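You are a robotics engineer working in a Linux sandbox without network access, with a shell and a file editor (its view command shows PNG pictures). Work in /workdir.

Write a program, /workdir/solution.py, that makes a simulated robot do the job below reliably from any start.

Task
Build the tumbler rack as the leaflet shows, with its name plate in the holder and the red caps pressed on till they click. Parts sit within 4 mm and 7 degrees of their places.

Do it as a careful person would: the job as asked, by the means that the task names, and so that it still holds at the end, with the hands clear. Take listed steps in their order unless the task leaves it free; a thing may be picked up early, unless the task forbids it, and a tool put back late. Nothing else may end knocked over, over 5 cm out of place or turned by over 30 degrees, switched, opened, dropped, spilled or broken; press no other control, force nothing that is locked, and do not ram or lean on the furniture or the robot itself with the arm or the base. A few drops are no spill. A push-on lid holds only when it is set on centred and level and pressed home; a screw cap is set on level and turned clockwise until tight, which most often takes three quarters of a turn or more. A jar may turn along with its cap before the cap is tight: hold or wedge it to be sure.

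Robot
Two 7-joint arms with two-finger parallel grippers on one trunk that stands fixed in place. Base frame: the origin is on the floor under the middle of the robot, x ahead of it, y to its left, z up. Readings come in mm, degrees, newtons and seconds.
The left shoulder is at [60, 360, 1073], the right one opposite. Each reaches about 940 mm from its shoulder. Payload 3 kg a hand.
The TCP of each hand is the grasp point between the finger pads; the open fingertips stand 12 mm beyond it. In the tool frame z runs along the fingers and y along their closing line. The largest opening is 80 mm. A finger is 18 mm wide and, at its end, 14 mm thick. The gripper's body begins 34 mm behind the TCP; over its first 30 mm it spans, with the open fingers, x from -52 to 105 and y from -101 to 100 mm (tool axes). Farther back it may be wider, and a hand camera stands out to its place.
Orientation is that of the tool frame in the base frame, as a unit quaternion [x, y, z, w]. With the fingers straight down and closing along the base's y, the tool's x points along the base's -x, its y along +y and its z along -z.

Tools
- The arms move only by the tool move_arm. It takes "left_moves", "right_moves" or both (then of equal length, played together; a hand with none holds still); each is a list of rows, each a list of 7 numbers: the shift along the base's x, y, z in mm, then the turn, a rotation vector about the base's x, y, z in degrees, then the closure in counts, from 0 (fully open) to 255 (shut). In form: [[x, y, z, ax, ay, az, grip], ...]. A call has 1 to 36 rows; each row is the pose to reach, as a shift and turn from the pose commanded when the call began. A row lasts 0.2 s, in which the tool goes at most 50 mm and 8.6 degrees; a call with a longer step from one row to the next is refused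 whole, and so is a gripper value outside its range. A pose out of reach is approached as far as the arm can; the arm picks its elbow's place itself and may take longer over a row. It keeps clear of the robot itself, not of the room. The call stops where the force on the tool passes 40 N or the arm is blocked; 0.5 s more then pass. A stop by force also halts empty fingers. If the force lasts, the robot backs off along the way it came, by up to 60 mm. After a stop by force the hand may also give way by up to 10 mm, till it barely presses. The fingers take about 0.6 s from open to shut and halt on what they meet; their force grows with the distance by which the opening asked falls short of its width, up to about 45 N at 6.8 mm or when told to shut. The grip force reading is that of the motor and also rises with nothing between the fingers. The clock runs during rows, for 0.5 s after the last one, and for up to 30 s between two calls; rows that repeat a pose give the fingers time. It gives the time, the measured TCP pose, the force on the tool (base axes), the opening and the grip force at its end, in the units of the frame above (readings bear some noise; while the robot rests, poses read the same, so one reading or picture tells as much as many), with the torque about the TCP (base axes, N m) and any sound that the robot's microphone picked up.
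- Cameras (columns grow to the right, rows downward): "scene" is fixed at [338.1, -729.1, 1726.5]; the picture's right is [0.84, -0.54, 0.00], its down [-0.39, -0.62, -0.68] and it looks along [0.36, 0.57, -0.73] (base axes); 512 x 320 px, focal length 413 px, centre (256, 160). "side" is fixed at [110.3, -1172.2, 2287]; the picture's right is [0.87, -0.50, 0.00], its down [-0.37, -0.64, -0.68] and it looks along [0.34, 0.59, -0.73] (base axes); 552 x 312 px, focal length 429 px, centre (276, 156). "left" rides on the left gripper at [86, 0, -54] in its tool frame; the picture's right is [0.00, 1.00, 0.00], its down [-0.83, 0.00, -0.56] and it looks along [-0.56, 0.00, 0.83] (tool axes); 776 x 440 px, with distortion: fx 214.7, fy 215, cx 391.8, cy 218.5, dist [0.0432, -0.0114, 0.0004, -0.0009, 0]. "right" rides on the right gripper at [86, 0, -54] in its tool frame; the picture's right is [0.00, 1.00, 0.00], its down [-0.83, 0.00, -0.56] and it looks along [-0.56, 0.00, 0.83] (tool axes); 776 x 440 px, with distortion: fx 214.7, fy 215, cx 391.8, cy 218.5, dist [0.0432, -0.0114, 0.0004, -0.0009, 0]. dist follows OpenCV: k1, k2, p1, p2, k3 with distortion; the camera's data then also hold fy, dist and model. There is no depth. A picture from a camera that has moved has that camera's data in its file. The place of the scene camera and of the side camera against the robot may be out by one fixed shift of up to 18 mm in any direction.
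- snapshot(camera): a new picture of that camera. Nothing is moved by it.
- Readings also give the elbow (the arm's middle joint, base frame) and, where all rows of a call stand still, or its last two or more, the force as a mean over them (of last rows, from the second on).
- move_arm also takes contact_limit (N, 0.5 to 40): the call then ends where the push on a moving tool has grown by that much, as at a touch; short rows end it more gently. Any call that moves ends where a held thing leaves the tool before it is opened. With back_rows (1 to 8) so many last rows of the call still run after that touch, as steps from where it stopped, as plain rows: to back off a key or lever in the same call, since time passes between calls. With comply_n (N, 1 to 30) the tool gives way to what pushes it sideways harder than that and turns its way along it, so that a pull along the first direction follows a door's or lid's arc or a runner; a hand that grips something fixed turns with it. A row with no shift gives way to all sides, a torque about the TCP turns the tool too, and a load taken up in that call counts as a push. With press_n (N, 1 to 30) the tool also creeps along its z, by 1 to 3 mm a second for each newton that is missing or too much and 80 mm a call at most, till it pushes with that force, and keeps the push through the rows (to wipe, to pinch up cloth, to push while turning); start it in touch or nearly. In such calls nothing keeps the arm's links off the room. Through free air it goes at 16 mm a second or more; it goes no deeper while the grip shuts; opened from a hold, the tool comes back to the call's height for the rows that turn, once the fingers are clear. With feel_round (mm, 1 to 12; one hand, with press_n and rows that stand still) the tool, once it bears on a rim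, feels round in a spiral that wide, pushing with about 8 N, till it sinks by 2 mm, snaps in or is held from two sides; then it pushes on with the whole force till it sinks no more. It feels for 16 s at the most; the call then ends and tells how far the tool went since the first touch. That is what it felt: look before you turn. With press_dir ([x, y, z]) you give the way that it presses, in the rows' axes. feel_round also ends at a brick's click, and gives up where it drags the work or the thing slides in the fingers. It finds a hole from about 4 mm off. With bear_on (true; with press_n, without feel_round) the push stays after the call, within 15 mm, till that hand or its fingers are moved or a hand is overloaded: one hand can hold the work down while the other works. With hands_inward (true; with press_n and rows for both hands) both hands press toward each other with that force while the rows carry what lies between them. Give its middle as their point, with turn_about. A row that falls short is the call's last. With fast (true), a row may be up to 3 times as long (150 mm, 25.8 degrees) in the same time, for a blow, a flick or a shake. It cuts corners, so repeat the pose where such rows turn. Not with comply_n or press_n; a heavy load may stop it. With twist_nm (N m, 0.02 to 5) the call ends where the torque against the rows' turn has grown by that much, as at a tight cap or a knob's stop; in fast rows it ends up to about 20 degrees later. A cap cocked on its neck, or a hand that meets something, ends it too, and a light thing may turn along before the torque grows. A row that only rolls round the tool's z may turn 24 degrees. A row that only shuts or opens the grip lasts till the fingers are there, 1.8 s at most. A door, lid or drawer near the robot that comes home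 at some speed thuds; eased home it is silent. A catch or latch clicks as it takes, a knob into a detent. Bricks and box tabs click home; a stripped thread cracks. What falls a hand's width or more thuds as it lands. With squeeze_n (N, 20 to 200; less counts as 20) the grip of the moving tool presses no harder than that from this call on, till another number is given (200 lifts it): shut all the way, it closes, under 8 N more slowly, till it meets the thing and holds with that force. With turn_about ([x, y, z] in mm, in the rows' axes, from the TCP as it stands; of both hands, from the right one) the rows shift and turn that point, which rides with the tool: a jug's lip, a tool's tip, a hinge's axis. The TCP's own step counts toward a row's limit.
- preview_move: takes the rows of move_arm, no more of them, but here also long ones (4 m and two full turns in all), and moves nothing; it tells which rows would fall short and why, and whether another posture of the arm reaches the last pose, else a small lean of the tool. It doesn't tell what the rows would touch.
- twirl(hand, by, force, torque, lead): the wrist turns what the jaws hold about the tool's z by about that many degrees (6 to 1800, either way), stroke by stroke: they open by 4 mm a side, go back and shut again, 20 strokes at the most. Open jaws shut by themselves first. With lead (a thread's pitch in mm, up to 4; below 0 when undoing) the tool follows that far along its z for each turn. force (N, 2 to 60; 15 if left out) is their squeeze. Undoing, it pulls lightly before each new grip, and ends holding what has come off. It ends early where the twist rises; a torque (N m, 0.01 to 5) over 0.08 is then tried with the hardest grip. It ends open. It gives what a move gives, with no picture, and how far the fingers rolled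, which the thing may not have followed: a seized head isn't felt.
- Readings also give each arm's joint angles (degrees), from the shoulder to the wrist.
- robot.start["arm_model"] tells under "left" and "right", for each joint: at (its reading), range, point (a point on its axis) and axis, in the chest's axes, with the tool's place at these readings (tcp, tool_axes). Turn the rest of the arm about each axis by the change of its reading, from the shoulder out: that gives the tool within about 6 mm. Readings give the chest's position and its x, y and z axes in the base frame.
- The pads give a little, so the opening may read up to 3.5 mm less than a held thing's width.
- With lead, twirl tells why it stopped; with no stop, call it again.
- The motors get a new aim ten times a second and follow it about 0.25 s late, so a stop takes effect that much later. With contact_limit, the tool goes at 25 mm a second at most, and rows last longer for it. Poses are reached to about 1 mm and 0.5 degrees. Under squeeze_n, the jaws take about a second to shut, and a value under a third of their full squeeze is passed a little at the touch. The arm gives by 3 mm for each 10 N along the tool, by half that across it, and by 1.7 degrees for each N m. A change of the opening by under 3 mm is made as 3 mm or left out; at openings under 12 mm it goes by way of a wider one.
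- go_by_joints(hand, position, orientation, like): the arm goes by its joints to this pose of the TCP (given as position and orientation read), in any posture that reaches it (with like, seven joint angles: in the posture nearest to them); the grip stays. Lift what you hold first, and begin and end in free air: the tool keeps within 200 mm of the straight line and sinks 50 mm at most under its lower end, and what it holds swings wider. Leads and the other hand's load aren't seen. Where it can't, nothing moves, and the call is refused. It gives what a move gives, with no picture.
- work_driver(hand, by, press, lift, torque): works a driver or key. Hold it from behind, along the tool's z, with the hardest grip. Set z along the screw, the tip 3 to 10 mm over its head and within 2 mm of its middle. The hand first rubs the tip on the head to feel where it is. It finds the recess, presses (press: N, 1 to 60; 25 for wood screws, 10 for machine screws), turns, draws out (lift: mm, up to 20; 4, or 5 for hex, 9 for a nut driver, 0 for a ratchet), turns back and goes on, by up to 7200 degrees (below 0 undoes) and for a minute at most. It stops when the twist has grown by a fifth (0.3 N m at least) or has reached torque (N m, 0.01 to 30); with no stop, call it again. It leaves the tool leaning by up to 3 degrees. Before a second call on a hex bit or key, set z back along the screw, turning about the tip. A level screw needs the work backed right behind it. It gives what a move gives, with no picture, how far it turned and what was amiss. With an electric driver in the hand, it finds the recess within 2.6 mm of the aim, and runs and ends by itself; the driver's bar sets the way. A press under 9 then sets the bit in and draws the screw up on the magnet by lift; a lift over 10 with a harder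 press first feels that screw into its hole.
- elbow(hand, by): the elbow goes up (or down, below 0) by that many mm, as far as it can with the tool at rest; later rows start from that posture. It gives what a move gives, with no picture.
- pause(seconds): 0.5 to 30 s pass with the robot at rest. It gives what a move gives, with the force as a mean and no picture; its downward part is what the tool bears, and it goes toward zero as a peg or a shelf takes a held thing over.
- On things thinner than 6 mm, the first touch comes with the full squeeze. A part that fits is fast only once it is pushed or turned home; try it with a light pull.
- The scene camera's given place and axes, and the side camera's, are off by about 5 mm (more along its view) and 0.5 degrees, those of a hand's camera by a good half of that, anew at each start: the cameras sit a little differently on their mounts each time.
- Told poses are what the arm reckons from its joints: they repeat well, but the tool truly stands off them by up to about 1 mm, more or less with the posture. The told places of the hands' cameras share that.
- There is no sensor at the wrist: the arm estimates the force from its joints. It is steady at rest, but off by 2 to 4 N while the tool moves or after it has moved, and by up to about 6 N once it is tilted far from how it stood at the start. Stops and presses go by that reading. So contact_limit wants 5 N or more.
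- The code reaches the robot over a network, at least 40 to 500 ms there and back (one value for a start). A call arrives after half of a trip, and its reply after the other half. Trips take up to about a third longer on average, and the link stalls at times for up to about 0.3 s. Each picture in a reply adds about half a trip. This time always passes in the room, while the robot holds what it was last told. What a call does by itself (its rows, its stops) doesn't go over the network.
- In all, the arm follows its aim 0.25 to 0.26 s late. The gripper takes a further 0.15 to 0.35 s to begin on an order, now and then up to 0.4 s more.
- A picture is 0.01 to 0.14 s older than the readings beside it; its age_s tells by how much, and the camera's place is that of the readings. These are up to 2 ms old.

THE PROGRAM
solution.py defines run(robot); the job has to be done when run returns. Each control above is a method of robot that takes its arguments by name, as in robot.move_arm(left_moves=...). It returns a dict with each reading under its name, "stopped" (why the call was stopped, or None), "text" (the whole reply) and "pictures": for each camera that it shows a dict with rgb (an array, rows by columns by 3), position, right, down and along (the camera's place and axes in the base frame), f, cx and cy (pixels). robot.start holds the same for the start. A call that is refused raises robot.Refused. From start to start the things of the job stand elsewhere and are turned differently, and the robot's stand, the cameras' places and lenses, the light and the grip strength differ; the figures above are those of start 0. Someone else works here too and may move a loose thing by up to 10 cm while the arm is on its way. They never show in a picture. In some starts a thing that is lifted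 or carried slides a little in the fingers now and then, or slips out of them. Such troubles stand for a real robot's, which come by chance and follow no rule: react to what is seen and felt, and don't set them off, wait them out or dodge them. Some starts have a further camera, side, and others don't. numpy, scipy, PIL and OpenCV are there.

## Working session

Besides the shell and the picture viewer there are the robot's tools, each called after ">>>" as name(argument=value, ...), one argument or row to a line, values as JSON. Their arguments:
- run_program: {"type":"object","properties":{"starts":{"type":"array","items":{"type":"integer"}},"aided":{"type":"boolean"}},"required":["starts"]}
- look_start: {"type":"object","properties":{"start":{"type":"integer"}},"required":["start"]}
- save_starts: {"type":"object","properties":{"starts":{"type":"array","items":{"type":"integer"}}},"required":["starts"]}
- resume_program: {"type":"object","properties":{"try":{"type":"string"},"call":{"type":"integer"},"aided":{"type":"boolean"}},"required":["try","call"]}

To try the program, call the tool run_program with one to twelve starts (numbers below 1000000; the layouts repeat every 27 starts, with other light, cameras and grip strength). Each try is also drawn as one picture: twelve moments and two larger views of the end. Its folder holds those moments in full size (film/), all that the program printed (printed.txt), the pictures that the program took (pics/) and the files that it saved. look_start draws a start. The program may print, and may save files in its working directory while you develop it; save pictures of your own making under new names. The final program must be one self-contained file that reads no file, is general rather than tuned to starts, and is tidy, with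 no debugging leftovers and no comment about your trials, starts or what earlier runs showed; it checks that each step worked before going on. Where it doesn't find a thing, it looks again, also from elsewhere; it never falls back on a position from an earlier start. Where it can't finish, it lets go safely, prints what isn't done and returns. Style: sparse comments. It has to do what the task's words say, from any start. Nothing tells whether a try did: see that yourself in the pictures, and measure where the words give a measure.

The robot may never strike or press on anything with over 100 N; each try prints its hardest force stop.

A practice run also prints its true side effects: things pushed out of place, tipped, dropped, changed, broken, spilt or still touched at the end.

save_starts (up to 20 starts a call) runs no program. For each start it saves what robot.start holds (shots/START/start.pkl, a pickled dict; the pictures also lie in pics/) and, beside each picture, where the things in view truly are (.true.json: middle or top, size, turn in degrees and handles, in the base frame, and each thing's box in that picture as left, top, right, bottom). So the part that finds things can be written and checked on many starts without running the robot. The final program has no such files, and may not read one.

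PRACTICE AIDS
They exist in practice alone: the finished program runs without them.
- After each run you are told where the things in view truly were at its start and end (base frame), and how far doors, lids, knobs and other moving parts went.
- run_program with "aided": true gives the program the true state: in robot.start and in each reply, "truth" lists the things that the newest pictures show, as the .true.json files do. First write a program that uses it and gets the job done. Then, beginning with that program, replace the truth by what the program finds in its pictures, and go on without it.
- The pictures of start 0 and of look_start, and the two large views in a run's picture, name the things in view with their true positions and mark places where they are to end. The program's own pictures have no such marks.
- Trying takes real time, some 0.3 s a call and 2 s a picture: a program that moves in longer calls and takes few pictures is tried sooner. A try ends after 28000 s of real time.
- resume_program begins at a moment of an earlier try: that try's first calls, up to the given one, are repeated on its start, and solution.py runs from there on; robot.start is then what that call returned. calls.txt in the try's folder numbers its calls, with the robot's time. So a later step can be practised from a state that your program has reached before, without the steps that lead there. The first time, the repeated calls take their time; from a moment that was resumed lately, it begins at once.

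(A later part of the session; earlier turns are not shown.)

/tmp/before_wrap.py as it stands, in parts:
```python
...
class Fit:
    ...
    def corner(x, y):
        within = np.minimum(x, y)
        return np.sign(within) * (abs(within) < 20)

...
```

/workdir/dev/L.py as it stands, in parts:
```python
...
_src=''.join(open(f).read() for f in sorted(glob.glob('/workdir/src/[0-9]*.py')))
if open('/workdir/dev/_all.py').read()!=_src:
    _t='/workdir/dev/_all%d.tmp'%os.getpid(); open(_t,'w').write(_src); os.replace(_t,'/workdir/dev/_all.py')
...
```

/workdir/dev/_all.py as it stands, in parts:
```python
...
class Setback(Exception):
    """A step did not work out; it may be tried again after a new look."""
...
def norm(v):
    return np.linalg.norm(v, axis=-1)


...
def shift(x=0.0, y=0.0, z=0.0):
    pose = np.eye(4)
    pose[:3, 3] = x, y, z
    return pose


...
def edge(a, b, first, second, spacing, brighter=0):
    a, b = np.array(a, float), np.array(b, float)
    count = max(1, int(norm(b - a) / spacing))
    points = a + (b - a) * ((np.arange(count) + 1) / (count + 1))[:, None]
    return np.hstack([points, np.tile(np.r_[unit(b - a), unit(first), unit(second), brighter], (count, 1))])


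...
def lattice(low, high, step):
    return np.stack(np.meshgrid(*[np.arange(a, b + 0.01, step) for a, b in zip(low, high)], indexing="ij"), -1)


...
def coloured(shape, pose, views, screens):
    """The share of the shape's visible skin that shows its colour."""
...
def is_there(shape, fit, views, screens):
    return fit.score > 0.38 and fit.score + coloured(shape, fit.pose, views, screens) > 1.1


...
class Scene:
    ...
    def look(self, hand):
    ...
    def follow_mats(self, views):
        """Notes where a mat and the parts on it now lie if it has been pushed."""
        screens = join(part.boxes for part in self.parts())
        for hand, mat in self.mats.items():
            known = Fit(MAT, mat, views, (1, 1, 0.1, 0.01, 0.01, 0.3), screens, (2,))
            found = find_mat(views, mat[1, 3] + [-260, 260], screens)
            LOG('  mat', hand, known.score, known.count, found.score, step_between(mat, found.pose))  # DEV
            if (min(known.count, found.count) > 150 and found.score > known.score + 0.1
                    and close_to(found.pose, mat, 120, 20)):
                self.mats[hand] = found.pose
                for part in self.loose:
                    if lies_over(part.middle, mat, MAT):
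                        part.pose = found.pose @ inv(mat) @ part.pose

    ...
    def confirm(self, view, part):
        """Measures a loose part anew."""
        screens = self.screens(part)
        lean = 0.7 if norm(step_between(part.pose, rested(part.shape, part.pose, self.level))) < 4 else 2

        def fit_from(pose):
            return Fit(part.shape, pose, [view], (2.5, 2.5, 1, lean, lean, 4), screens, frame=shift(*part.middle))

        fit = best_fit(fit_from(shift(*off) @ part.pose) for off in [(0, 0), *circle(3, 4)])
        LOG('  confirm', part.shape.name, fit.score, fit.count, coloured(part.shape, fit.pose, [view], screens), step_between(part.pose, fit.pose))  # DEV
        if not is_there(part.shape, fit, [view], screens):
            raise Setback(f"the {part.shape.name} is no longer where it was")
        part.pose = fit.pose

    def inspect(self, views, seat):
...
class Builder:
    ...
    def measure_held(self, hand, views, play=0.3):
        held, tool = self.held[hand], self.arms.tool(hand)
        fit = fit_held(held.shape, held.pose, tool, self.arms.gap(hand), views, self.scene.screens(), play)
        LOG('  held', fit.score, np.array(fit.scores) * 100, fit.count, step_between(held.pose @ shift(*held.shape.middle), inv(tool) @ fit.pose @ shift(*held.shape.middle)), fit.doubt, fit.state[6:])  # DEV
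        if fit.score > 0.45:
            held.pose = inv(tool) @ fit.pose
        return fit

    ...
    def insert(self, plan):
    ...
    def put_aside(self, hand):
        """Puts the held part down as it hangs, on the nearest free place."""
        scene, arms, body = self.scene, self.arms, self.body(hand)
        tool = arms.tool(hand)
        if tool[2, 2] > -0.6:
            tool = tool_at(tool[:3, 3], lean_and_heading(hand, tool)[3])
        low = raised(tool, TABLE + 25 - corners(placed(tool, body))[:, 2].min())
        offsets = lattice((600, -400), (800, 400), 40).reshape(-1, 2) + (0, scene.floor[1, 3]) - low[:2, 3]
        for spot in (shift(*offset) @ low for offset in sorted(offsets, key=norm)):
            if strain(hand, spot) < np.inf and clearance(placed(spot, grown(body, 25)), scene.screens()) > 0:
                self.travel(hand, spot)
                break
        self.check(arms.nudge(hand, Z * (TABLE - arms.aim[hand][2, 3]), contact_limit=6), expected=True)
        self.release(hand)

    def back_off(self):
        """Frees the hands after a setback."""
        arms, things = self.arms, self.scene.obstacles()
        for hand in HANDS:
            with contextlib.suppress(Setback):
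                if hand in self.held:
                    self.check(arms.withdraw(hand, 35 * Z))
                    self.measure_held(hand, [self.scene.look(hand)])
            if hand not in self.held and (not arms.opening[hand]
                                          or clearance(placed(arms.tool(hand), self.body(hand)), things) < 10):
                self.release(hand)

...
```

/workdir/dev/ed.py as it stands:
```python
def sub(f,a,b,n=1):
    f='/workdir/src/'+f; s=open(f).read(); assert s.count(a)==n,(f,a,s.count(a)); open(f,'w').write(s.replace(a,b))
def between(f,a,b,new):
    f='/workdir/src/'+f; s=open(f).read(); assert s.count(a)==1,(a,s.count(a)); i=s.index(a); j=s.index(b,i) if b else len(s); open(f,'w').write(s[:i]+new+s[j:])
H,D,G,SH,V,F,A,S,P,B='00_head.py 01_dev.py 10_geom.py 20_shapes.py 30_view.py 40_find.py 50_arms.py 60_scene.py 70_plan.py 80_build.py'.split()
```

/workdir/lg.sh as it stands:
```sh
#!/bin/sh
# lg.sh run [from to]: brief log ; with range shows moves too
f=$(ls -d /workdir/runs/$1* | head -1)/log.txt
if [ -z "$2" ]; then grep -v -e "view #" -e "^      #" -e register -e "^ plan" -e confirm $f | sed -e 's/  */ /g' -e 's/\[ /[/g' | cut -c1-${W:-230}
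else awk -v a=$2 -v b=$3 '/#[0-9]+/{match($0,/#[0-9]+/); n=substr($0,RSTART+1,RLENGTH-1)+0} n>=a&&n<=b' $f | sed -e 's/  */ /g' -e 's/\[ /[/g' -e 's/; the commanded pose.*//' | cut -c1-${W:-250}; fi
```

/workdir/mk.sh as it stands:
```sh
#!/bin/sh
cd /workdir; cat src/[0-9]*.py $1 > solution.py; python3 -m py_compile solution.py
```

```bash
cd /workdir; grep -n "def fit_held" -A42 src/40_find.py; grep -n "def clamped" -A22 src/*.py | cut -d- -f3-
```

```text
312:def fit_held(shape, held, tool, gap, views, screens, play=0.3):
313-    """Fits a part in the fingers, where it may have slid or swung."""
314-    def fit_from(pose):
315-        return Fit(shape, tool @ clamped(shape, inv(tool) @ pose, gap), views, (2, 0.7, 4, twist, 6, twist), screens,
316-                   frame=plumb, play=play)
317-
318-    plumb = tool @ turn(Y * np.degrees(np.arctan2(tool[2, 0], tool[2, 2])))
319-    twist = 4 if shape is POST and gap > 29.5 or abs(held[1, 2]) > 0.7 else 0.8
320-    guesses = [raised(tool @ turn(Y * swing) @ held, -sag) for sag in range(0, 30, 7) for swing in (0, -12, 12)]
321-    still = fit_from(tool @ held)
322-    slid = polished(shape, fit_from, guesses, (0, 1, 2, 4) if shape in PANELS else range(6 if shape.period else 5))
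323-    LOG('  still', still.score, 'slid', slid.score)  # DEV
324-    return still if (slid.score - still.score) * slid.count < 3 else slid
325-
326-
327-def coloured(shape, pose, views, screens):
328-    """The share of the shape's visible skin that shows its colour."""
329-    if shape.colour not in COLOURS:
330-        return 0.5
331-    seen = [(view, *view.sees(apply(pose, shape.skin), screens)) for view in views]
332-    shown = np.concatenate([sample(np.float32(view.mask(shape.colour)), pixels)[clear] for view, pixels, clear in seen])
333-    return shown.sum() / max(len(shown), 1)
334-
335-
336-def is_there(shape, fit, views, screens):
337-    return fit.score > 0.38 and fit.score + coloured(shape, fit.pose, views, screens) > 1.1
338-
339-
340-def calibrate(sightings):
341-    """The cameras' mounts, the floor's pose and the misfit, from (hand, tool pose, floor as its camera saw it)."""
342-    def unpack(x):
343-        return {hand: moved(MOUNT, x[6 * k:6 * k + 6]) for k, hand in enumerate(HANDS)}, upright(*x[12:])
344-
345-    def misses(x):
346-        mounts, floor = unpack(x)
347-        steps = [step_between(floor, tool @ mounts[hand] @ seen) / [0.8, 0.8, 0.8, 0.15, 0.15, 0.15]
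348-                 for hand, tool, seen in sightings]
349-        return np.r_[np.ravel(steps), x[:12] / np.tile([3, 3, 3, 0.4, 0.4, 0.4], 2), (x[14] - TABLE) / 0.5]
350-
351-    first = sightings[0][1] @ MOUNT @ sightings[0][2]
352-    result = least_squares(misses, np.r_[np.zeros(12), first[:3, 3], yaw_of(first)], loss="soft_l1", f_scale=2)
353-    LOG('calib', result.x, abs(result.fun[:6 * len(sightings)]).max())  # DEV
354-    return *unpack(result.x), abs(result.fun[:6 * len(sightings)]).max()
src/40_find.py:296:def clamped(shape, held, gap):
    """The nearest pose in the tool's frame that pads at this gap allow."""
    if abs(held[1, 2]) > 0.7:
        return held @ shift(z=inv(held)[2, 3] - shape.middle[2]) if abs(held[1, 2]) > 0.99 else held
    pinch = apply(inv(held), (0, 0, 0))
    across = held[1, :3].copy()
    across[2] = 0
    widths = (shape.high - shape.low)[:2]
    flat = np.argmax(abs(across))
    if shape is not CAP and abs(gap - widths[flat]) < 1.5:
        across[1 - flat] = 0
    across = unit(across)
    spin = Rotation.align_vectors([Y], [held[:3, :3] @ across])[0].as_rotvec(degrees=True)
    return shift(y=pinch @ across) @ turn(spin) @ held


def fit_held(shape, held, tool, gap, views, screens, play=0.3):
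    """Fits a part in the fingers, where it may have slid or swung."""
    def fit_from(pose):
        return Fit(shape, tool @ clamped(shape, inv(tool) @ pose, gap), views, (2, 0.7, 4, twist, 6, twist), screens,
                   frame=plumb, play=play)

    plumb = tool @ turn(Y * np.degrees(np.arctan2(tool[2, 0], tool[2, 2])))
```

```bash
cd /workdir; grep -n "SETBACK" runs/035_start595/log.txt runs/035_start565/log.txt runs/035_start685/log.txt runs/035_start449/log.txt runs/035_start537/log.txt | cut -c1-150; grep -n -B12 -A6 "SETBACK an arm was stopped" runs/035_start595/log.txt | sed -e 's/  */ /g' | cut -c1-300
```

```text
runs/035_start595/log.txt:47:SETBACK the rack floor is no longer where it was 
runs/035_start595/log.txt:184:SETBACK an arm was stopped 
runs/035_start595/log.txt:322:SETBACK the rack wall slipped out 
runs/035_start595/log.txt:495:SETBACK the post cap is no longer where it was 
runs/035_start565/log.txt:366:SETBACK the lower divider slipped out 
runs/035_start565/log.txt:580:SETBACK the post cap is no longer where it was 
runs/035_start565/log.txt:598:SETBACK the post cap is no longer where it was 
runs/035_start685/log.txt:217:SETBACK the rack wall is no longer where it was 
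runs/035_start449/log.txt:184:SETBACK the corner post slipped out 
runs/035_start537/log.txt:47:SETBACK the rack floor is no longer where it was 
172-MARK 100 385 s real
173-PLAN corner post right 202.27 from [ 905.1 -313.5 747.7] yaw 88.7 tilt 0.2 to [ 569.4 -118.1 746. ] yaw 90.1 tilt 0.0 seat grasp [ 0. 0. 82.] (28, 50) [ -0. -20. 0. -1.] [ 0. -20. 0. 0.] 22.67 295.47
174- #103 t191 r 15 [ 904.8 -313.5 884.7] [ -0. -20. -1.] err [-0.1 0. -0.2 -0. 0.2 -0. ] F [0.7 0.6 0.1] M gap 49.80 q [ 15 62 -20 57 21 44 -3] 
175- view #104 right
176- confirm corner post 0.78 130 1.00 [-0.5 -0.2 0.2 -0.1 0.1 0.2]
177- #105 t193 r 1 [ 904.4 -313.7 877. ] [ -0. -20. -1.] err [ 0.5 0.4 0.6 0. 0.1 -0.2] F [0.8 0.6 1.2] M gap 49.80 q [ 15 63 -20 57 21 43 -3] 
178- #106 t196 r 2 [ 904.4 -313.6 829.9] [ -0. -20. -1.] err [-0.5 -0.5 -0.6 0. 0.1 -0.2] F [-1. -0.4 0.1] M [0.0, 0.05, 0.19] gap 49.80 q [ 14 68 -19 55 21 40 -3] {'contact_limit': 8} 
179- #107 t198 r 1 [ 904.2 -313.8 829.7] [ -0. -20. -1.] err [-0.3 0.2 -0.2 -0. 0.1 0.2] F [-0.8 -0.6 0. ] M gap 27.70 q [ 14 68 -18 55 21 40 -4] 
180- #108 t199 r 3 [ 904.1 -313.7 857.7] [ -0. -20. -1.] err [-0.1 -0.4 -1.2 -0. 0.1 0.1] F [ 0. -2. 0.7] M gap 27.40 q [ 15 65 -21 57 24 42 -5] 
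181- plan corner post right 0.41 from [ 904.7 -314.2 774.9] yaw 88.9 tilt 0.2 to [ 569.4 -118.1 746. ] yaw 90.1 tilt 0.0 seat grasp [ 0. 0.5 81.6] (27, 80.0) [ -0. -20. 0. -1.] [ 0. -20. 0. 0.] 25.51 295.54
182- #110 t204 r 19 [ 568.9 -118.2 867.6] [ 0. -20. 0.] err [-0.3 -0. 0.7 -0.2 0.1 -0. ] F [-0.7 -0.5 0.6] M gap 27.40 q [ 67 23 -37 136 18 9 17] 
183- #111 t205 r 1 [ 568.9 -118.2 857.6] [ 0. -20. 0.] err [-0.1 0.1 10.6 -0.2 0.1 -0. ] F [-0.9 -0.6 1.5] M [-0.06, 0.09, 0.14] gap 27.40 q [ 67 23 -37 136 18 9 17] {'contact_limit': 9} stopped in row 1 (right hand): the force on the tool changed by as much as was asked; the commanded pose now lies
184:SETBACK an arm was stopped 
185- #112 t207 r 2 [ 568.8 -118.1 903.2] [ -0. -20. 0.] err [-0.6 0.2 -1.1 -0. 0. 0. ] F [-0.1 0.1 -1.1] M gap 27.40 q [ 74 19 -45 136 12 13 21] 
186- view #113 right
187- still 0.41 slid 0.76
188- held 0.76 [75.6] 120 [ 5.9 -1.7 21.2 1.9 -3.9 -0.9] [0.6 0.3 0.3 0.2 0.3 0.6] [ 0. 0. -0.]
189- plan corner post right 0.38 from [ 574. -121.9 798.8] yaw 90.2 tilt 4.5 to [ 569.4 -118.1 746. ] yaw 90.1 tilt 0.0 seat grasp [ -0.1 -1.3 103.6] (27, 80.0) [ -0. -20. 0. 0.] [ 2. -16. 0. -0.] 302.51 290.64
190- #115 t209 r 1 [ 570.7 -118.2 889.6] [ 2. -16. -0.] err [ 0.2 0.7 -0.3 0.3 -0.3 0.2] F [-1.1 1. 0.1] M gap 27.40 q [ 65 19 -37 134 19 16 15] 
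```

```bash
cd /workdir; grep -n "^ *mat\|^mat" runs/035_start595/log.txt runs/035_start685/log.txt | sed -e 's/  */ /g' | cut -c1-200; sed -n 488,520p runs/035_start595/log.txt | grep -v "view #" | sed -e 's/  */ /g' | cut -c1-220; cat runs/035_start595/printed.txt; grep -n "confirm" runs/035_start595/log.txt | sed -e 's/  */ /g' | head -30
```

```text
runs/035_start595/log.txt:19:mat [775.2 335.3 740.2] yaw -0.0 tilt 0.0 0.63
runs/035_start595/log.txt:20:mat [ 775.1 -284.9 740. ] yaw 0.0 tilt 0.0 0.72
runs/035_start595/log.txt:333: mat left 0.78 432 0.79 [-0.4 0.4 0. -0. -0. -0.1]
runs/035_start595/log.txt:334: mat right 0.09 156 0.85 [-25. 12.3 -0. 0. 0. 0.8]
runs/035_start595/log.txt:504: mat left 0.76 166 0.81 [-2. -1.8 -0.2 -0. -0. 0.3]
runs/035_start595/log.txt:505: mat right 0.13 603 0.85 [-24.8 10.2 0.1 0. 0. 1.3]
runs/035_start685/log.txt:19:mat [769.8 300. 740. ] yaw -2.7 tilt 0.0 0.60
runs/035_start685/log.txt:20:mat [ 773.9 -334.6 739.9] yaw -0.1 tilt 0.0 0.75
runs/035_start685/log.txt:100: mat left 0.63 265 0.74 [ -0.5 -15.3 0. 0. -0. 0.3]
runs/035_start685/log.txt:101: mat right 0.80 514 0.82 [ 0.1 -0.7 0. 0. 0. -0. ]
runs/035_start685/log.txt:226: mat left 0.54 291 0.83 [ 0.6 16.8 0. -0. -0. -0.2]
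runs/035_start685/log.txt:227: mat right 0.79 391 0.79 [-0.4 -0.1 0.1 0. 0. -0.1]
 inspect upper divider 0.88 107 1.00 [-0.1 0.1 0.1 0.9 0. -0.1]
MARK 322 1068 s real
PLAN post cap right 207.46 from [ 822.9 -381.4 747.8] yaw -17.3 tilt 0.0 to [809.2 123. 844. ] yaw 12.5 tilt 0.0 seat grasp [ 0. 0. 16.8] (34, 52) [-12. -38. 0. 163.] [ 9. -39. 0. 192.] 118.39 14.78
 #323 t576 l 14 [ 540. 430. 1010.] [ 0. -0. 0.] err [ 0.2 0.7 0.7 0.2 -0.2 -0.1] F [ 0.6 -0.7 -1.4] M gap 17.90 q [ 2 -6 -10 136 -2 51 -7] 
 #326 t580 r 15 [ 822.9 -381.4 819.6] [-12. -38. 163.] err [ 0.5 0.4 0.2 0. 0.1 -0.2] F [0.4 0.4 2.7] M gap 52.10 q [ 16 52 -22 98 -15 -5 -139] 
 confirm post cap 0.22 35 0.19 [ 1.4 -4.1 -0.1 -0. 0. 0.3]
SETBACK the post cap is no longer where it was 
MARK 327 1082 s real
 #328 t587 r 28 [ 730. -440. 1009.] [ 0. -0. 20.] err [-0.2 0. 0.2 -0.2 -0. 0. ] F [-0.9 -1.3 0. ] M gap 80.20 q [ 23 30 -36 92 19 64 -38] 
 #330 t589 r 6 [ 760. -280. 1009.] [ -0. -0. -10.] err [ 0.2 0.1 -0.3 0.1 0.2 -0.1] F [0.8 0.1 1. ] M gap 80.20 q [ 34 37 -37 83 23 68 4] 
 #332 t592 r 8 [ 580. -380. 1009.] [ 0. -0. 30.] err [-0.5 0.3 -0.4 0.1 -0.2 0. ] F [-0.5 -0.1 1.4] M gap 80.20 q [ 38 -1 -40 129 -1 51 -32] 
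 register right 0.71 0.62 731 [-0.1 -1.4 0.3 -0.2 -0. -0. ]
 mat left 0.76 166 0.81 [-2. -1.8 -0.2 -0. -0. 0.3]
 mat right 0.13 603 0.85 [-24.8 10.2 0.1 0. 0. 1.3]
 found post cap [ 800.4 -369.2 748.5] yaw -0.2 tilt 0.1 0.90 111 0.97 0 []
PLAN post cap right 207.24 from [ 800.4 -369.2 748.5] yaw -0.2 tilt 0.1 to [809.1 121.6 844. ] yaw 27.5 tilt 0.0 seat grasp [ 0. 0. 16.8] (34, 52) [-10. -39. 0. 165.] [ 9. -39. 0. 192.] 140.33 15.63
 #336 t608 r 25 [ 800.4 -369.2 820.2] [-10. -39. 165.] err [ 0.2 -0. 0.2 0.1 0. -0.1] F [ 0.1 -1.5 2.3] M gap 52.10 q [ 19 50 -23 104 -12 -9 -143] 
 confirm post cap 0.85 35 1.00 [-0. -0.4 0.3 0. -0. -0.1]
 #338 t610 r 3 [ 800.3 -369.6 784.8] [-11. -39. 165.] err [ 0.4 -0. -0.1 0.2 0.2 0. ] F [1.1 0. 1.4] M gap 52.10 q [ 18 55 -23 101 -12 -11 -141] 
 #339 t612 r 2 [ 800.3 -369.6 765.5] [-11. -39. 165.] err [-0.5 -0.7 -0.3 -0.3 -0.1 -0. ] F [ 0.5 -0.9 2.2] M [-0.05, 0.27, 0.33] gap 52.10 q [ 19 58 -24 100 -11 -13 -140] {'contact_limit': 8} 
 #340 t614 r 1 [ 800.2 -369.8 765.4] [-11. -39. 165.] err [-0.4 -0.4 0.1 -0.4 0. 0. ] F [ 0.4 -1. 2.7] M gap 33.10 q [ 19 58 -24 100 -11 -13 -140] 
 #341 t615 r 3 [ 800.1 -369.9 793.5] [-11. -39. 165.] err [-1. 0.4 -0.4 -0.3 0. 0. ] F [0.5 0.6 0.8] M gap 33.10 q [ 20 54 -24 102 -13 -11 -140] 
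 plan post cap right 1.87 from [ 799.4 -369.7 776.4] yaw -0.2 tilt 0.4 to [809.1 121.6 844. ] yaw 27.5 tilt 0.0 seat grasp [-0.3 0.1 16.7] (33, 80.0) [-11. -39. 0. 165.] [ 9. -39. 0. 193.] 150.50 16.12
 #343 t622 r 26 [808.7 121.5 891.7] [ 9. -39. 193.] err [ 0.4 -0.1 -0.1 -0.1 -0. -0.1] F [-0.3 0.1 1.4] M gap 33.10 q [ 43 68 -17 54 -6 24 -146] 
 #344 t623 r 1 [808.7 121.5 881.7] [ 9. -39. 193.] err [ 0.2 -0.2 0.6 -0.1 -0. -0.1] F [-0.1 0.7 1.7] M [-0.31, 0.39, 0.14] gap 33.10 q [ 42 69 -17 53 -6 23 -146] {'contact_limit': 9} 
 register right 0.65 0.62 276 [0.9 0.2 0.4 0.1 0. 0.3]
 register again right 0.65 0.62 277 [-0. 0.2 0.4 0.1 0. 0. ]
Setback: the rack floor is no longer where it was.
Setback: an arm was stopped.
Setback: the rack wall slipped out.
Setback: the post cap is no longer where it was.
The rack is built.
68: confirm name plate 0.96 96 0.50 [-0.1 1.1 -0.4 0.2 -0.1 -0.1]
98: confirm corner post 0.80 99 1.00 [-0.3 -0.5 0.7 -0.1 0.1 0.8]
124: confirm corner post 0.77 128 1.00 [-0.9 0. 0.7 -0.2 0.1 -0.6]
150: confirm corner post 0.84 127 1.00 [-0.7 0.4 0.7 0.1 0.1 0.2]
176: confirm corner post 0.78 130 1.00 [-0.5 -0.2 0.2 -0.1 0.1 0.2]
223: confirm rack wall 0.90 137 1.00 [ 0.4 0.2 0.1 -0. -0.2 0.1]
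254: confirm rack wall 0.94 101 1.00 [ 0.3 -0.3 0.2 -0. 0.2 -0.1]
285: confirm rack wall 0.93 101 1.00 [ 0.3 0. 0.1 -0. 0.1 -0. ]
316: confirm rack wall 0.93 103 1.00 [ 0.5 0.2 0.1 -0. -0. -0.1]
340: confirm rack wall 0.93 101 1.00 [ 0.5 -0.1 -0.1 0. 0.2 0.1]
371: confirm lower divider 0.92 143 1.00 [0.3 1.4 0.2 1. 0.1 0. ]
402: confirm lower divider 0.86 115 1.00 [-0.3 0.6 0.4 0. -0. 0.2]
433: confirm upper divider 0.95 95 1.00 [ 0.6 0.6 0.4 -0. -0. 0.2]
464: confirm upper divider 0.95 97 1.00 [ 2.9 0.6 -0.2 -0. 0.5 0.1]
494: confirm post cap 0.22 35 0.19 [ 1.4 -4.1 -0.1 -0. 0. 0.3]
510: confirm post cap 0.85 35 1.00 [-0. -0.4 0.3 0. -0. -0.1]
535: confirm post cap 0.88 33 1.00 [ 1.4 -0. -0.5 -0.1 -0.2 0. ]
559: confirm post cap 0.59 12 1.00 [-0.4 0.5 -0. 0. 0. -0.1]
583: confirm post cap 0.88 26 0.97 [ 0.6 1.4 0.2 0.1 0. -0. ]
```

```bash
cd /workdir; cat > /tmp/m.py <<'E'
import glob,re
import numpy as np
rows=[]
for f in sorted(glob.glob('/workdir/runs/*/log.txt')):
    for l in open(f):
        m=re.match(r'  mat (\w+) ([\d.]+) (\d+) ([\d.]+) \[(.*)\]',l)
        if m:
            s=np.array(m[5].split(),float)
            if np.linalg.norm(s[:2])>4 and float(m[4])>float(m[2])+0.03: print(f.split('/')[3],m[1],m[2],m[3],m[4],s[[0,1,5]])
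E
python3 /tmp/m.py; sed -n 560,640p runs/035_start565/log.txt | grep -v "view #" | grep -e PLAN -e confirm -e SETB -e found -e press_n| sed -e 's/  */ /g' | cut -c1-250
```

```text
025_start52 right 0.11 218 0.79 [   5.4 -115.    13.8]
026_start0 left 0.62 240 0.66 [ -3.5 -63.2  -0. ]
026_start13 left 0.67 428 0.71 [-0.1 -6.8 -0.1]
026_start13 left 0.67 311 0.77 [ 1.  13.   0.1]
026_start3 left 0.62 421 0.69 [ 0.3 -8.1 -0.1]
027_start64 left 0.64 500 0.69 [ -1.  -10.2   0.1]
027_start66 left 0.74 185 0.85 [-1.9 -5.3  0.2]
027_start66 right 0.38 565 0.85 [-2.9  4.   1.4]
027_start73 right 0.57 552 0.90 [-4.4  1.1 -0.5]
027_start73 right 0.19 547 0.88 [-9.9  5.  -0.5]
027_start73 left 0.66 54 0.90 [-0.2 -6.7  0.5]
027_start73 right 0.19 565 0.84 [-19.5   4.9   2.3]
027_start77 left 0.56 140 0.75 [ 0.8 -7.2  0. ]
028_start14 left 0.17 432 0.73 [12.7  6.6  1. ]
028_start2 right 0.14 352 0.86 [-4.5 23.5  4.8]
028_start8 left 0.51 296 0.63 [ -0.2 -23.6   0.2]
029_start1 left 0.18 423 0.81 [-10.1 -20.   -5.6]
032_start0 right 0.78 213 0.83 [-0.7  5.4  0.1]
032_start0 right 0.04 387 0.87 [ -9.6 -15.5   1.5]
032_start0 right 0.10 335 0.85 [-11.2 -13.2   2.4]
032_start19 left 0.50 465 0.89 [ 1.4 26.2 -0.1]
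032_start19 left 0.11 447 0.70 [-12.5  49.2   0.4]
032_start19 left 0.18 501 0.72 [-64.6   2.4   3.3]
032_start19 left 0.11 383 0.76 [-82.   48.8   0.7]
032_start19 right 0.69 139 0.83 [-0.7  4.5 -0.3]
032_start19 right 0.65 140 0.85 [-1.1  4.7 -0.1]
032_start19 right 0.63 191 0.75 [-2.2  4.9 -0.6]
032_start21 left 0.59 367 0.66 [ 2.3 15.2 -0.1]
032_start21 left 0.59 645 0.66 [ 2.5 15.4 -0. ]
032_start21 left 0.45 1281 0.54 [ 1.8 14.8  0. ]
032_start21 left 0.44 2339 0.55 [ 1.7 13.7 -0.1]
032_start24 right 0.55 450 0.81 [-3.6  1.8 -0.1]
032_start24 right 0.13 459 0.74 [-11.3   7.1  -0.1]
033_start10 left 0.66 156 0.85 [-0.8 -7.2  0.3]
033_start16 left 0.16 376 0.25 [ 22.  -10.1 -16.4]
033_start16 left 0.15 285 0.22 [ 18.6 -39.6 -19.1]
033_start16 left 0.13 438 0.65 [ 16.2 -25.3 -24.5]
033_start16 left 0.09 418 0.68 [ 15.7 -25.8 -24.4]
033_start16 left 0.10 432 0.68 [ 15.9 -25.4 -24.4]
033_start16 left 0.13 471 0.69 [ 15.8 -25.1 -24.3]
033_start16 left 0.11 572 0.87 [ 16.2 -25.  -24.4]
033_start16 left 0.08 226 0.93 [ 15.6 -25.1 -24.2]
033_start16 left 0.11 636 0.80 [ 15.4 -25.4 -24.3]
033_start16 left 0.11 879 0.82 [ 16.  -25.1 -24.3]
033_start16 left 0.10 1223 0.84 [ 15.8 -25.2 -24.3]
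033_start16 left 0.10 1836 0.85 [ 16.  -25.1 -24.3]
033_start16 left 0.11 566 0.88 [ 15.  -24.9 -24.2]
033_start16 left 0.11 810 0.78 [ 15.4 -25.1 -24.2]
033_start16 left 0.10 454 0.87 [ 15.6 -25.  -24.3]
033_start16 left 0.10 295 0.94 [ 15.7 -25.6 -24.3]
033_start16 left 0.09 223 0.88 [ 16.1 -26.  -24.4]
033_start16 left 0.11 685 0.84 [ 15.5 -25.4 -24.3]
033_start16 left 0.09 673 0.82 [ 15.4 -25.2 -24.3]
033_start16 left 0.09 906 0.83 [ 15.8 -25.1 -24.3]
033_start16 left 0.10 609 0.84 [ 15.3 -25.  -24.3]
033_start16 left 0.10 845 0.85 [ 15.8 -24.8 -24.3]
033_start16 left 0.10 1302 0.88 [ 15.9 -24.9 -24.3]
033_start16 left 0.10 1754 0.85 [ 16.  -24.8 -24.3]
033_start20 right 0.69 187 0.78 [-1.3  4.  -0.4]
033_start20 right 0.73 156 0.85 [-1.9  4.2 -0.2]
033_start20 right 0.39 539 0.89 [ 2.  -4.4  0.3]
033_start20 left 0.69 137 0.79 [-0.4 -4.6 -0.3]
033_start20 right 0.49 687 0.83 [ 5.7  0.4 -0.8]
033_start23 right 0.20 572 0.84 [-18.3   3.9  -1.1]
035_start508 left 0.51 478 0.61 [  1.2 -10.1  -0.1]
035_start508 left 0.46 858 0.56 [-0.7 16.8  0. ]
035_start595 right 0.09 156 0.85 [-25.   12.3   0.8]
035_start595 right 0.13 603 0.85 [-24.8  10.2   1.3]
035_start626 right 0.33 441 0.89 [-15.6   2.2  -0.9]
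035_start685 left 0.63 265 0.74 [ -0.5 -15.3   0.3]
035_start685 left 0.54 291 0.83 [ 0.6 16.8 -0.2]
 confirm post cap 0.67 37 0.97 [-0.2 0. -0.3 -0. -0. -0. ]
 #379 t660 r 6 [ 868.6 -478.6 771.2] [-19. -33. 105.] err [ 1.3 0.6 -12. 0. -0.2 0.1] F [ 3.4 -0.6 4.2] M [0.03, 0.15, 0.11] gap 0.00 q [ 7 69 -21 74 -7 6 -93] {'press_n': 7, 'press_dir': [0, 0, -1]} 
 found post cap [ 912.1 -486.9 739.7] yaw -15.4 tilt 0.0 0.82 110 0.89 0 []
PLAN post cap right 200.00 from [ 912.1 -486.9 739.7] yaw -15.4 tilt 0.0 to [ 877.1 -486.9 739.7] yaw -15.4 tilt 0.0 SHOVE grasp [ 5.8 -3.4 32.2] (0, 0) [-15. -27. 0. 90.] [-15. -27. 0. 90.] 9.43 43.18
 confirm post cap 0.32 7 1.00 [ 0.3 0.8 0.1 0. 0. -0. ]
SETBACK the post cap is no longer where it was 
 found post cap [ 911.8 -486.7 740.2] yaw 0.9 tilt 0.1 0.86 102 0.90 0 []
PLAN post cap right 200.00 from [ 911.8 -486.7 740.2] yaw 0.9 tilt 0.1 to [ 876.8 -486.7 740.2] yaw 0.9 tilt 0.1 SHOVE grasp [-7.1 -4.7 32.2] (0, 0) [-15. -27. 0. 90.] [-15. -27. 0. 90.] 21.14 54.85
 confirm post cap 0.19 4 1.00 [ 0.3 -0.1 -0. 0. 0. 0. ]
SETBACK the post cap is no longer where it was 
 found post cap [ 912.1 -487. 740.2] yaw -0.4 tilt 0.0 0.83 109 0.91 0 []
PLAN post cap right 200.00 from [ 912.1 -487. 740.2] yaw -0.4 tilt 0.0 to [ 877.1 -487. 740.2] yaw -0.4 tilt 0.0 SHOVE grasp [-3.3 5.9 31.3] (0, 0) [-12. -21. 0. 105.] [-12. -21. 0. 105.] 6.29 40.30
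 confirm post cap 0.72 16 1.00 [-0.4 0.6 -0.5 -0. 0. 0.1]
 #417 t749 r 6 [ 871.1 -480.3 770.4] [-12. -21. 105.] err [ 0.1 0.3 -10.5 0.2 -0.3 0.3] F [ 1.1 0. -0.4] M [-0.01, 0.17, -0.03] gap 0.00 q [ 2 68 -14 66 4 25 -110] {'press_n': 7, 'press_dir': [0, 0, -1]} 
 found post cap [ 904.5 -487.4 740. ] yaw -34.9 tilt 0.1 0.89 109 0.92 0 []
PLAN post cap right 200.00 from [ 904.5 -487.4 740. ] yaw -34.9 tilt 0.1 to [ 884.5 -487.4 740. ] yaw -34.9 tilt 0.1 SHOVE grasp [-5.7 -4.2 32.8] (0, 0) [-19. -33. 0. 105.] [-19. -33. 0. 105.] 37.32 56.43
 confirm post cap 0.91 20 1.00 [-0.6 0.9 -0.2 -0. -0. -0. ]
 #431 t787 r 4 [ 874.4 -486.6 772.8] [-19. -33. 105.] err [ 0.6 0.3 -11.1 0. -0.2 -0.2] F [ 0.8 -0.5 -0.4] M [0.09, -0.01, -0.08] gap 0.00 q [ 7 70 -22 72 -4 7 -96] {'press_n': 7, 'press_dir': [0, 0, -1]} 
```

```bash
cd /workdir; W=240 ./lg.sh 035_start565 340 440 | grep -v -e "view #" -e " mat " -e register | grep -v "gap 80" | cut -c1-240 | head -70
```

```text
 #340 t589 r 20 [784.4 -163.8 884.6] [10. -14. 79.] err [0.2 0. -0.2 0. -0.1 -0.1] F [-0.4 0.2 0.1] M gap 51.90 q [24 42 -12 90 23 34 -80] 
 #341 t591 r 8 [774.7 -242. 818.2] [7. -7. 42.] err [-0.6 0. 0.1 0.1 -0. 0.1] F [0.3 0.2 -0.1] M gap 51.90 q [24 48 -19 90 31 39 -53] 
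 confirm post cap 0.91 32 1.00 [0.4 0.6 -0.5 0.2 -0.1 -0.1]
 #343 t593 r 3 [775.1 -241.5 783.6] [7. -8. 42.] err [0.1 -0. -0.1 -0.1 0.1 0.2] F [0.4 0.1 -0.3] M gap 51.90 q [23 52 -17 88 32 36 -54] 
 #344 t595 r 2 [775.1 -241.5 762.7] [7. -8. 42.] err [0.3 0.4 -0. 0.1 -0. -0.1] F [0.2 0.3 -0.4] M [-0.15, -0.08, 0.07] gap 51.90 q [22 54 -16 87 32 35 -54] {'contact_limit': 8} 
 #345 t596 r 1 [775.2 -241.4 762.7] [7. -8. 42.] err [0.2 0.2 -0.1 0.1 -0. -0. ] F [0.5 0.3 -0.7] M gap 33.10 q [22 54 -16 87 32 35 -54] 
 #346 t598 r 3 [775.2 -241.3 790.7] [7. -8. 42.] err [-0.1 -0.3 -0.5 0. 0.1 -0. ] F [-1.2 0.3 -1. ] M gap 33.10 q [23 51 -17 88 31 36 -53] 
 plan post cap right 0.65 from [774.8 -241.8 775.1] yaw -2.7 tilt 0.2 to [811.7 -123.6 844. ] yaw -1.6 tilt 0.0 seat grasp [0.3 0.3 15.1] (33, 80.0) [7. -8. 0. 42.] [7. -7. 0. 43.] 105.08 49.96
 #348 t602 r 12 [812. -123.3 890.1] [7. -7. 43.] err [0.1 0.1 -0.1 0.2 0.1 -0.2] F [-0.9 0.8 -0.3] M gap 33.10 q [30 53 -20 69 25 52 -39] 
 #349 t603 r 1 [812. -123.3 880.1] [7. -7. 43.] err [0.1 0.1 -0.1 0.2 0.1 -0.2] F [-0.2 0. -0.2] M [-0.07, -0.01, 0.14] gap 33.10 q [30 54 -19 69 25 52 -39] {'contact_limit': 9} 
 still 0.70 slid 0.70
 held 0.70 [70.3] 27 [-0.5 -0.1 -0.5 -0. -1.8 0. ] [1.8 0.4 1.4 0.8 2.5 0.8] [0. -0. 0.]
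 #351 t606 r 2 [812.6 -123. 872.4] [6. -6. 43.] err [-0.3 -0.3 -0. -0. -0.2 0.2] F [-0.3 2.2 -0.5] M gap 33.10 q [30 55 -20 67 24 54 -38] 
 #352 t608 r 2 [812.6 -123. 855.4] [6. -6. 43.] err [0.8 0.8 4.4 0. -0.1 -0.3] F [-0.3 1.2 7.7] M [-0.09, 0.03, 0.1] gap 33.10 q [29 57 -19 66 24 53 -38] {'contact_limit': 10} 
 lowered [0.8 0.8 1.4 0. -0.1 -0.3]
 #353 t610 r 8 [813.4 -122.2 859.8] [6. -6. 43.] err [1.5 0.4 -2.8 0.1 -0.3 0. ] F [-5.4 -0.4 30.3] M [0.01, 0.21, 0.08] gap 33.10 q [29 57 -19 66 24 52 -38] {'press_n': 30.0, 'press_dir': [0, 0, -1]} heard: snap
 pressed [2.4 1.2 -1.4 0.2 -0.5 -0.3] True
 #354 t612 r 1 [814.9 -121.8 857. ] [6. -7. 43.] err [0. -0.3 -0.1 0.1 0. 0. ] F [0. 1.9 -0.4] M gap 46.10 q [29 57 -19 66 24 52 -37] 
 #355 t614 r 2 [814.8 -122. 941.7] [6. -7. 43.] err [-2.4 -0.8 -21.8 -0.4 0.6 -0.1] F [0.6 0.4 -1.6] M gap 46.10 q [29 52 -19 66 22 58 -36] 
MARK 355 1165 s real
PLAN post cap right 205.27 from [827.5 -474.9 745.3] yaw 7.7 tilt 15.3 to [582.9 119.2 844. ] yaw 28.5 tilt 0.0 seat grasp [0. 0. 16.8] (34, 52) [-17. -15. 0. 111.] [-25. -24. 0. 133.] 70.58 88.74
 #358 t618 r 13 [820.4 -482. 816.1] [-17. -15. 111.] err [0.5 0.2 1.2 -0.1 0.1 0.3] F [-0.5 -0.3 -0.6] M gap 52.20 q [9 54 -21 84 -1 28 -112] 
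 confirm post cap 0.96 32 1.00 [0.1 0.2 -0.4 0.1 -0. -0. ]
 #360 t620 r 3 [824.4 -480.3 784.3] [-17. -15. 111.] err [-0.5 -0.1 0.5 -0.2 0.2 0.3] F [0.2 0. -0.5] M gap 52.20 q [8 58 -20 81 -1 27 -111] 
 #361 t622 r 2 [827.2 -479.2 761.1] [-17. -15. 111.] err [0.6 0.3 0.2 0.3 0.1 -0.2] F [-1. 0.4 -0.3] M [0.02, -0.18, 0.0] gap 52.20 q [8 62 -19 78 0 26 -110] {'contact_limit': 8} 
 #362 t624 r 1 [827.4 -479.1 761.2] [-17. -15. 111.] err [0.3 0.2 0. 0.2 0. -0.1] F [-1.1 0.5 -0.5] M gap 32.50 q [8 62 -19 78 0 26 -110] 
 #363 t625 r 3 [827.5 -479. 789.2] [-17. -15. 111.] err [-0.3 -0.3 -0.2 0.1 0. -0.1] F [-1.6 -0.1 -1.7] M gap 32.50 q [8 58 -19 80 -1 28 -110] 
 plan post cap right 0.58 from [827.7 -474.9 772.8] yaw 7.6 tilt 15.4 to [582.9 119.2 844. ] yaw 28.5 tilt 0.0 seat grasp [-0. 0. 16.8] (32, 80.0) [-17. -15. 0. 111.] [-25. -24. 0. 133.] 75.61 88.44
 #365 t632 r 29 [582.9 119.3 891.8] [-25. -24. 133.] err [0.3 0.4 -0.4 0.1 -0. -0. ] F [0. -0.2 -0.2] M gap 32.50 q [75 49 -33 84 -12 57 -76] 
 #366 t634 r 1 [582.9 119.3 881.8] [-25. -24. 133.] err [-0.1 0.4 0.2 0.1 -0. -0.1] F [-1.2 -0.1 -0.8] M [0.03, -0.04, 0.05] gap 32.50 q [75 49 -33 84 -12 57 -75] {'contact_limit': 9} 
 still 0.85 slid 0.90
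 held 0.85 [85.3] 28 [-0.7 -0. 0. 0.1 -3.2 0.1] [0.4 0.3 0.8 0.8 1.5 0.8] [0. 0. -0.]
 #368 t635 r 2 [582. 118.2 875.2] [-27. -26. 133.] err [0.3 -0.2 0.2 0.1 -0. 0.6] F [-0.4 -1. 0.4] M gap 32.50 q [76 51 -34 85 -14 56 -74] 
 #369 t637 r 2 [582. 118.2 858.2] [-27. -26. 133.] err [0.4 0.1 3. -0.3 0.2 -0.2] F [0.9 -0.1 4.7] M [0.0, 0.1, -0.03] gap 32.50 q [75 52 -33 83 -14 57 -73] {'contact_limit': 10} 
 lowered [0.3 -0. 0. -0.3 0.2 -0.2]
 #370 t639 r 8 [582.4 118.3 861.2] [-28. -26. 133.] err [0.9 1.4 -1.9 0.2 -0.5 0. ] F [-3.9 -4.6 30. ] M [-0.19, 0.01, 0.03] gap 32.50 q [75 53 -33 83 -14 56 -72] {'press_n': 30.0, 'press_dir': [0, 0, -1]} heard: snap
 pressed [1.4 1.4 -1.9 -0.1 -0.3 -0.2] True
 #371 t642 r 1 [583.3 119.7 859.3] [-28. -26. 133.] err [-0.1 -0.1 0.1 -0.1 0. -0. ] F [-0.4 -0.4 -0.5] M gap 45.50 q [75 53 -33 83 -14 56 -72] 
 #372 t643 r 2 [583.2 119.6 944.2] [-28. -26. 133.] err [-1.2 -1.9 -15.5 0.1 0.1 0. ] F [-0.1 -1. -0.4] M gap 45.50 q [76 46 -34 84 -16 61 -74] 
MARK 372 1225 s real
PLAN post cap right 200.00 from [913.3 -486.8 740.2] yaw -16.9 tilt 0.1 to [878.3 -486.8 740.2] yaw -16.9 tilt 0.1 SHOVE grasp [-9.2 5.7 32.8] (0, 0) [-19. -33. 0. 105.] [-19. -33. 0. 105.] 29.95 63.46
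 #375 t654 r 18 [906.2 -478.6 828. ] [-19. -33. 105.] err [0. 0.2 0.5 -0. 0. -0.1] F [-0.1 0.6 0.1] M gap 0.00 q [5 66 -20 66 -5 16 -98] 
 confirm post cap 0.67 37 0.97 [-0.2 0. -0.3 -0. -0. -0. ]
 #377 t656 r 6 [906. -478.6 782.7] [-19. -33. 105.] err [0.3 0.6 0.2 -0. 0. -0.1] F [-0.6 0.8 -0.1] M gap 0.00 q [4 72 -19 62 -6 14 -96] 
 #378 t658 r 1 [906. -478.6 768.7] [-19. -33. 105.] err [0.3 0.2 2.5 -0. -0.2 -0.1] F [0. 0.7 3.3] M [-0.23, 0.11, 0.11] gap 0.00 q [4 74 -19 60 -6 14 -95] {'contact_limit': 6} 
 #379 t660 r 6 [868.6 -478.6 771.2] [-19. -33. 105.] err [1.3 0.6 -12. 0. -0.2 0.1] F [3.4 -0.6 4.2] M [0.03, 0.15, 0.11] gap 0.00 q [7 69 -21 74 -7 6 -93] {'press_n': 7, 'press_dir': [0, 0, -1]} 
 #380 t661 r 3 [869.9 -478. 873.8] [-19. -33. 105.] err [-2.5 -0.8 -4.9 -0. 0.6 -0.1] F [-0.2 0.1 -1.2] M gap 0.00 q [7 53 -20 84 -10 11 -96] 
MARK 380 1263 s real
 #381 t665 r 16 [730. -440. 1009.] [0. -0. 20.] err [0.5 0.1 1. -0.1 -0. 0. ] F [-0.5 1.2 0.9] M gap 79.50 q [14 27 -26 92 13 63 -34] 
 #383 t667 r 6 [760. -280. 1009.] [-0. -0. -10.] err [0.7 0.5 1.1 -0.2 -0.1 0.2] F [-0.6 0.1 0.3] M gap 79.50 q [28 34 -27 83 16 67 8] 
 #385 t670 r 8 [580. -380. 1009.] [0. -0. 30.] err [0.1 0.4 0.2 -0.1 0.1 0. ] F [0.8 0.6 0.3] M gap 79.50 q [26 0 -28 129 0 52 -32] 
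 found post cap [912.1 -486.9 739.7] yaw -15.4 tilt 0.0 0.82 110 0.89 0 []
PLAN post cap right 200.00 from [912.1 -486.9 739.7] yaw -15.4 tilt 0.0 to [877.1 -486.9 739.7] yaw -15.4 tilt 0.0 SHOVE grasp [5.8 -3.4 32.2] (0, 0) [-15. -27. 0. 90.] [-15. -27. 0. 90.] 9.43 43.18
 #389 t686 r 12 [916.7 -491.7 826.9] [-15. -27. 90.] err [0.8 -0.6 1. 0.1 -0.2 0.1] F [0.2 1.2 -0.5] M gap 0.00 q [1 70 -16 54 1 28 -92] 
 confirm post cap 0.32 7 1.00 [0.3 0.8 0.1 0. 0. -0. ]
SETBACK the post cap is no longer where it was 
 #391 t688 r 1 [917. -491.9 827.2] [-15. -27. 90.] err [0. -0.3 -0. -0. -0.1 0.1] F [0.1 0.8 -1.3] M gap 13.00 q [1 70 -16 54 1 28 -92] 
 #392 t690 r 4 [888. -494.3 885.3] [-15. -27. 90.] err [0.3 0.5 0.6 0.1 -0.1 0. ] F [-0.6 -0.6 -1.6] M gap 13.00 q [5 56 -18 72 3 25 -94] 
MARK 392 1311 s real
 found post cap [911.8 -486.7 740.2] yaw 0.9 tilt 0.1 0.86 102 0.90 0 []
PLAN post cap right 200.00 from [911.8 -486.7 740.2] yaw 0.9 tilt 0.1 to [876.8 -486.7 740.2] yaw 0.9 tilt 0.1 SHOVE grasp [-7.1 -4.7 32.2] (0, 0) [-15. -27. 0. 90.] [-15. -27. 0. 90.] 21.14 54.85
 #401 t716 r 12 [904.7 -491.5 827.4] [-15. -27. 90.] err [0.4 -0.3 0.8 -0.2 0.1 -0.1] F [0.3 0.4 0.5] M gap 0.00 q [3 67 -18 61 3 26 -93] 
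 confirm post cap 0.19 4 1.00 [0.3 -0.1 -0. 0. 0. 0. ]
SETBACK the post cap is no longer where it was 
 #403 t718 r 1 [904.9 -491.6 827.6] [-16. -27. 90.] err [-0.1 -0.1 -0.2 0.1 0.1 -0.1] F [0.2 0.7 -0.7] M gap 13.00 q [3 67 -18 61 3 26 -93] 
 #404 t719 r 4 [876. -493.6 885.7] [-16. -27. 90.] err [-0.5 0.3 -1. -0. -0.2 0. ] F [0.4 -0.3 -0.6] M gap 13.00 q [7 54 -20 77 5 22 -96] 
MARK 404 1363 s real
 #405 t723 r 14 [770. -440. 997.] [0. -0. 20.] err [0.1 0.1 0.4 -0.1 -0. 0. ] F [0.3 0. -0.2] M gap 79.50 q [16 37 -30 81 19 67 -36] 
 #407 t725 r 6 [800. -280. 997.] [-0. -0. -10.] err [0.3 0.3 0.1 -0.4 -0.1 -0.1] F [-0.8 0.3 -0.4] M gap 79.50 q [27 45 -32 69 23 72 6] 
 #409 t728 r 8 [620. -380. 997.] [0. -0. 30.] err [-0.3 0.1 -0.1 0.1 -0.2 0.1] F [1. 0. -0.4] M gap 79.50 q [31 8 -33 122 6 52 -36] 
```

```bash
cd /workdir; cp -r src /tmp/src_v10; cat > /tmp/e.py <<'E'
import sys; sys.path.insert(0,'/workdir/dev')
from ed import *
sub(S,'''found.score > known.score + 0.1
''','''found.score > max(1.4 * known.score, 0.5)
''')
sub(S,'''        if not is_there(part.shape, fit, [view], screens):
            raise Setback(f"the {part.shape.name} is no longer where it was")
        part.pose = fit.pose
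''','''        if is_there(part.shape, fit, [view], screens):
            part.pose = fit.pose
        elif fit.count > 10 or coloured(part.shape, part.pose, [view], screens) < 0.9:
            raise Setback(f"the {part.shape.name} is no longer where it was")
''')
sub(S,'''        """Measures a loose part anew."""''','''        """Measures a loose part anew; where the fingers hide its edges, its colour will do."""''')
sub(B,'''                    self.measure_held(hand, [self.scene.look(hand)])
            if hand not''','''                    in_place = self.measure_held(hand, [self.scene.look(hand)]).score > 0.38
                    self.held[hand].tries += 1 if in_place else 2
            if hand not''')
sub(B,'''        offsets = lattice((600, -400), (800, 400), 40).reshape(-1, 2) + (0, scene.floor[1, 3]) - low[:2, 3]
        for spot in (shift(*offset) @ low for offset in sorted(offsets, key=norm)):
''','''        offsets = lattice((600, -400), (800, 400), 40).reshape(-1, 2) + (0, scene.floor[1, 3]) - low[:2, 3]
        inland = scene.corner[0, 3] + 140 - low[0, 3]
        for spot in (shift(*off) @ low for off in sorted(offsets, key=lambda off: norm(off) + 4 * max(inland - off[0], 0))):
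''')
sub(B,'''on the nearest free place."""''','''on a free place nearby and away from the table's edge."""''')
E
python3 /tmp/e.py; ./mk.sh; cat runs/035_start626/printed.txt; grep -n -B14 "SETBACK" runs/035_start626/log.txt | sed -e 's/  */ /g' | cut -c1-220 | head -40
```

```text
The rack is built.
```

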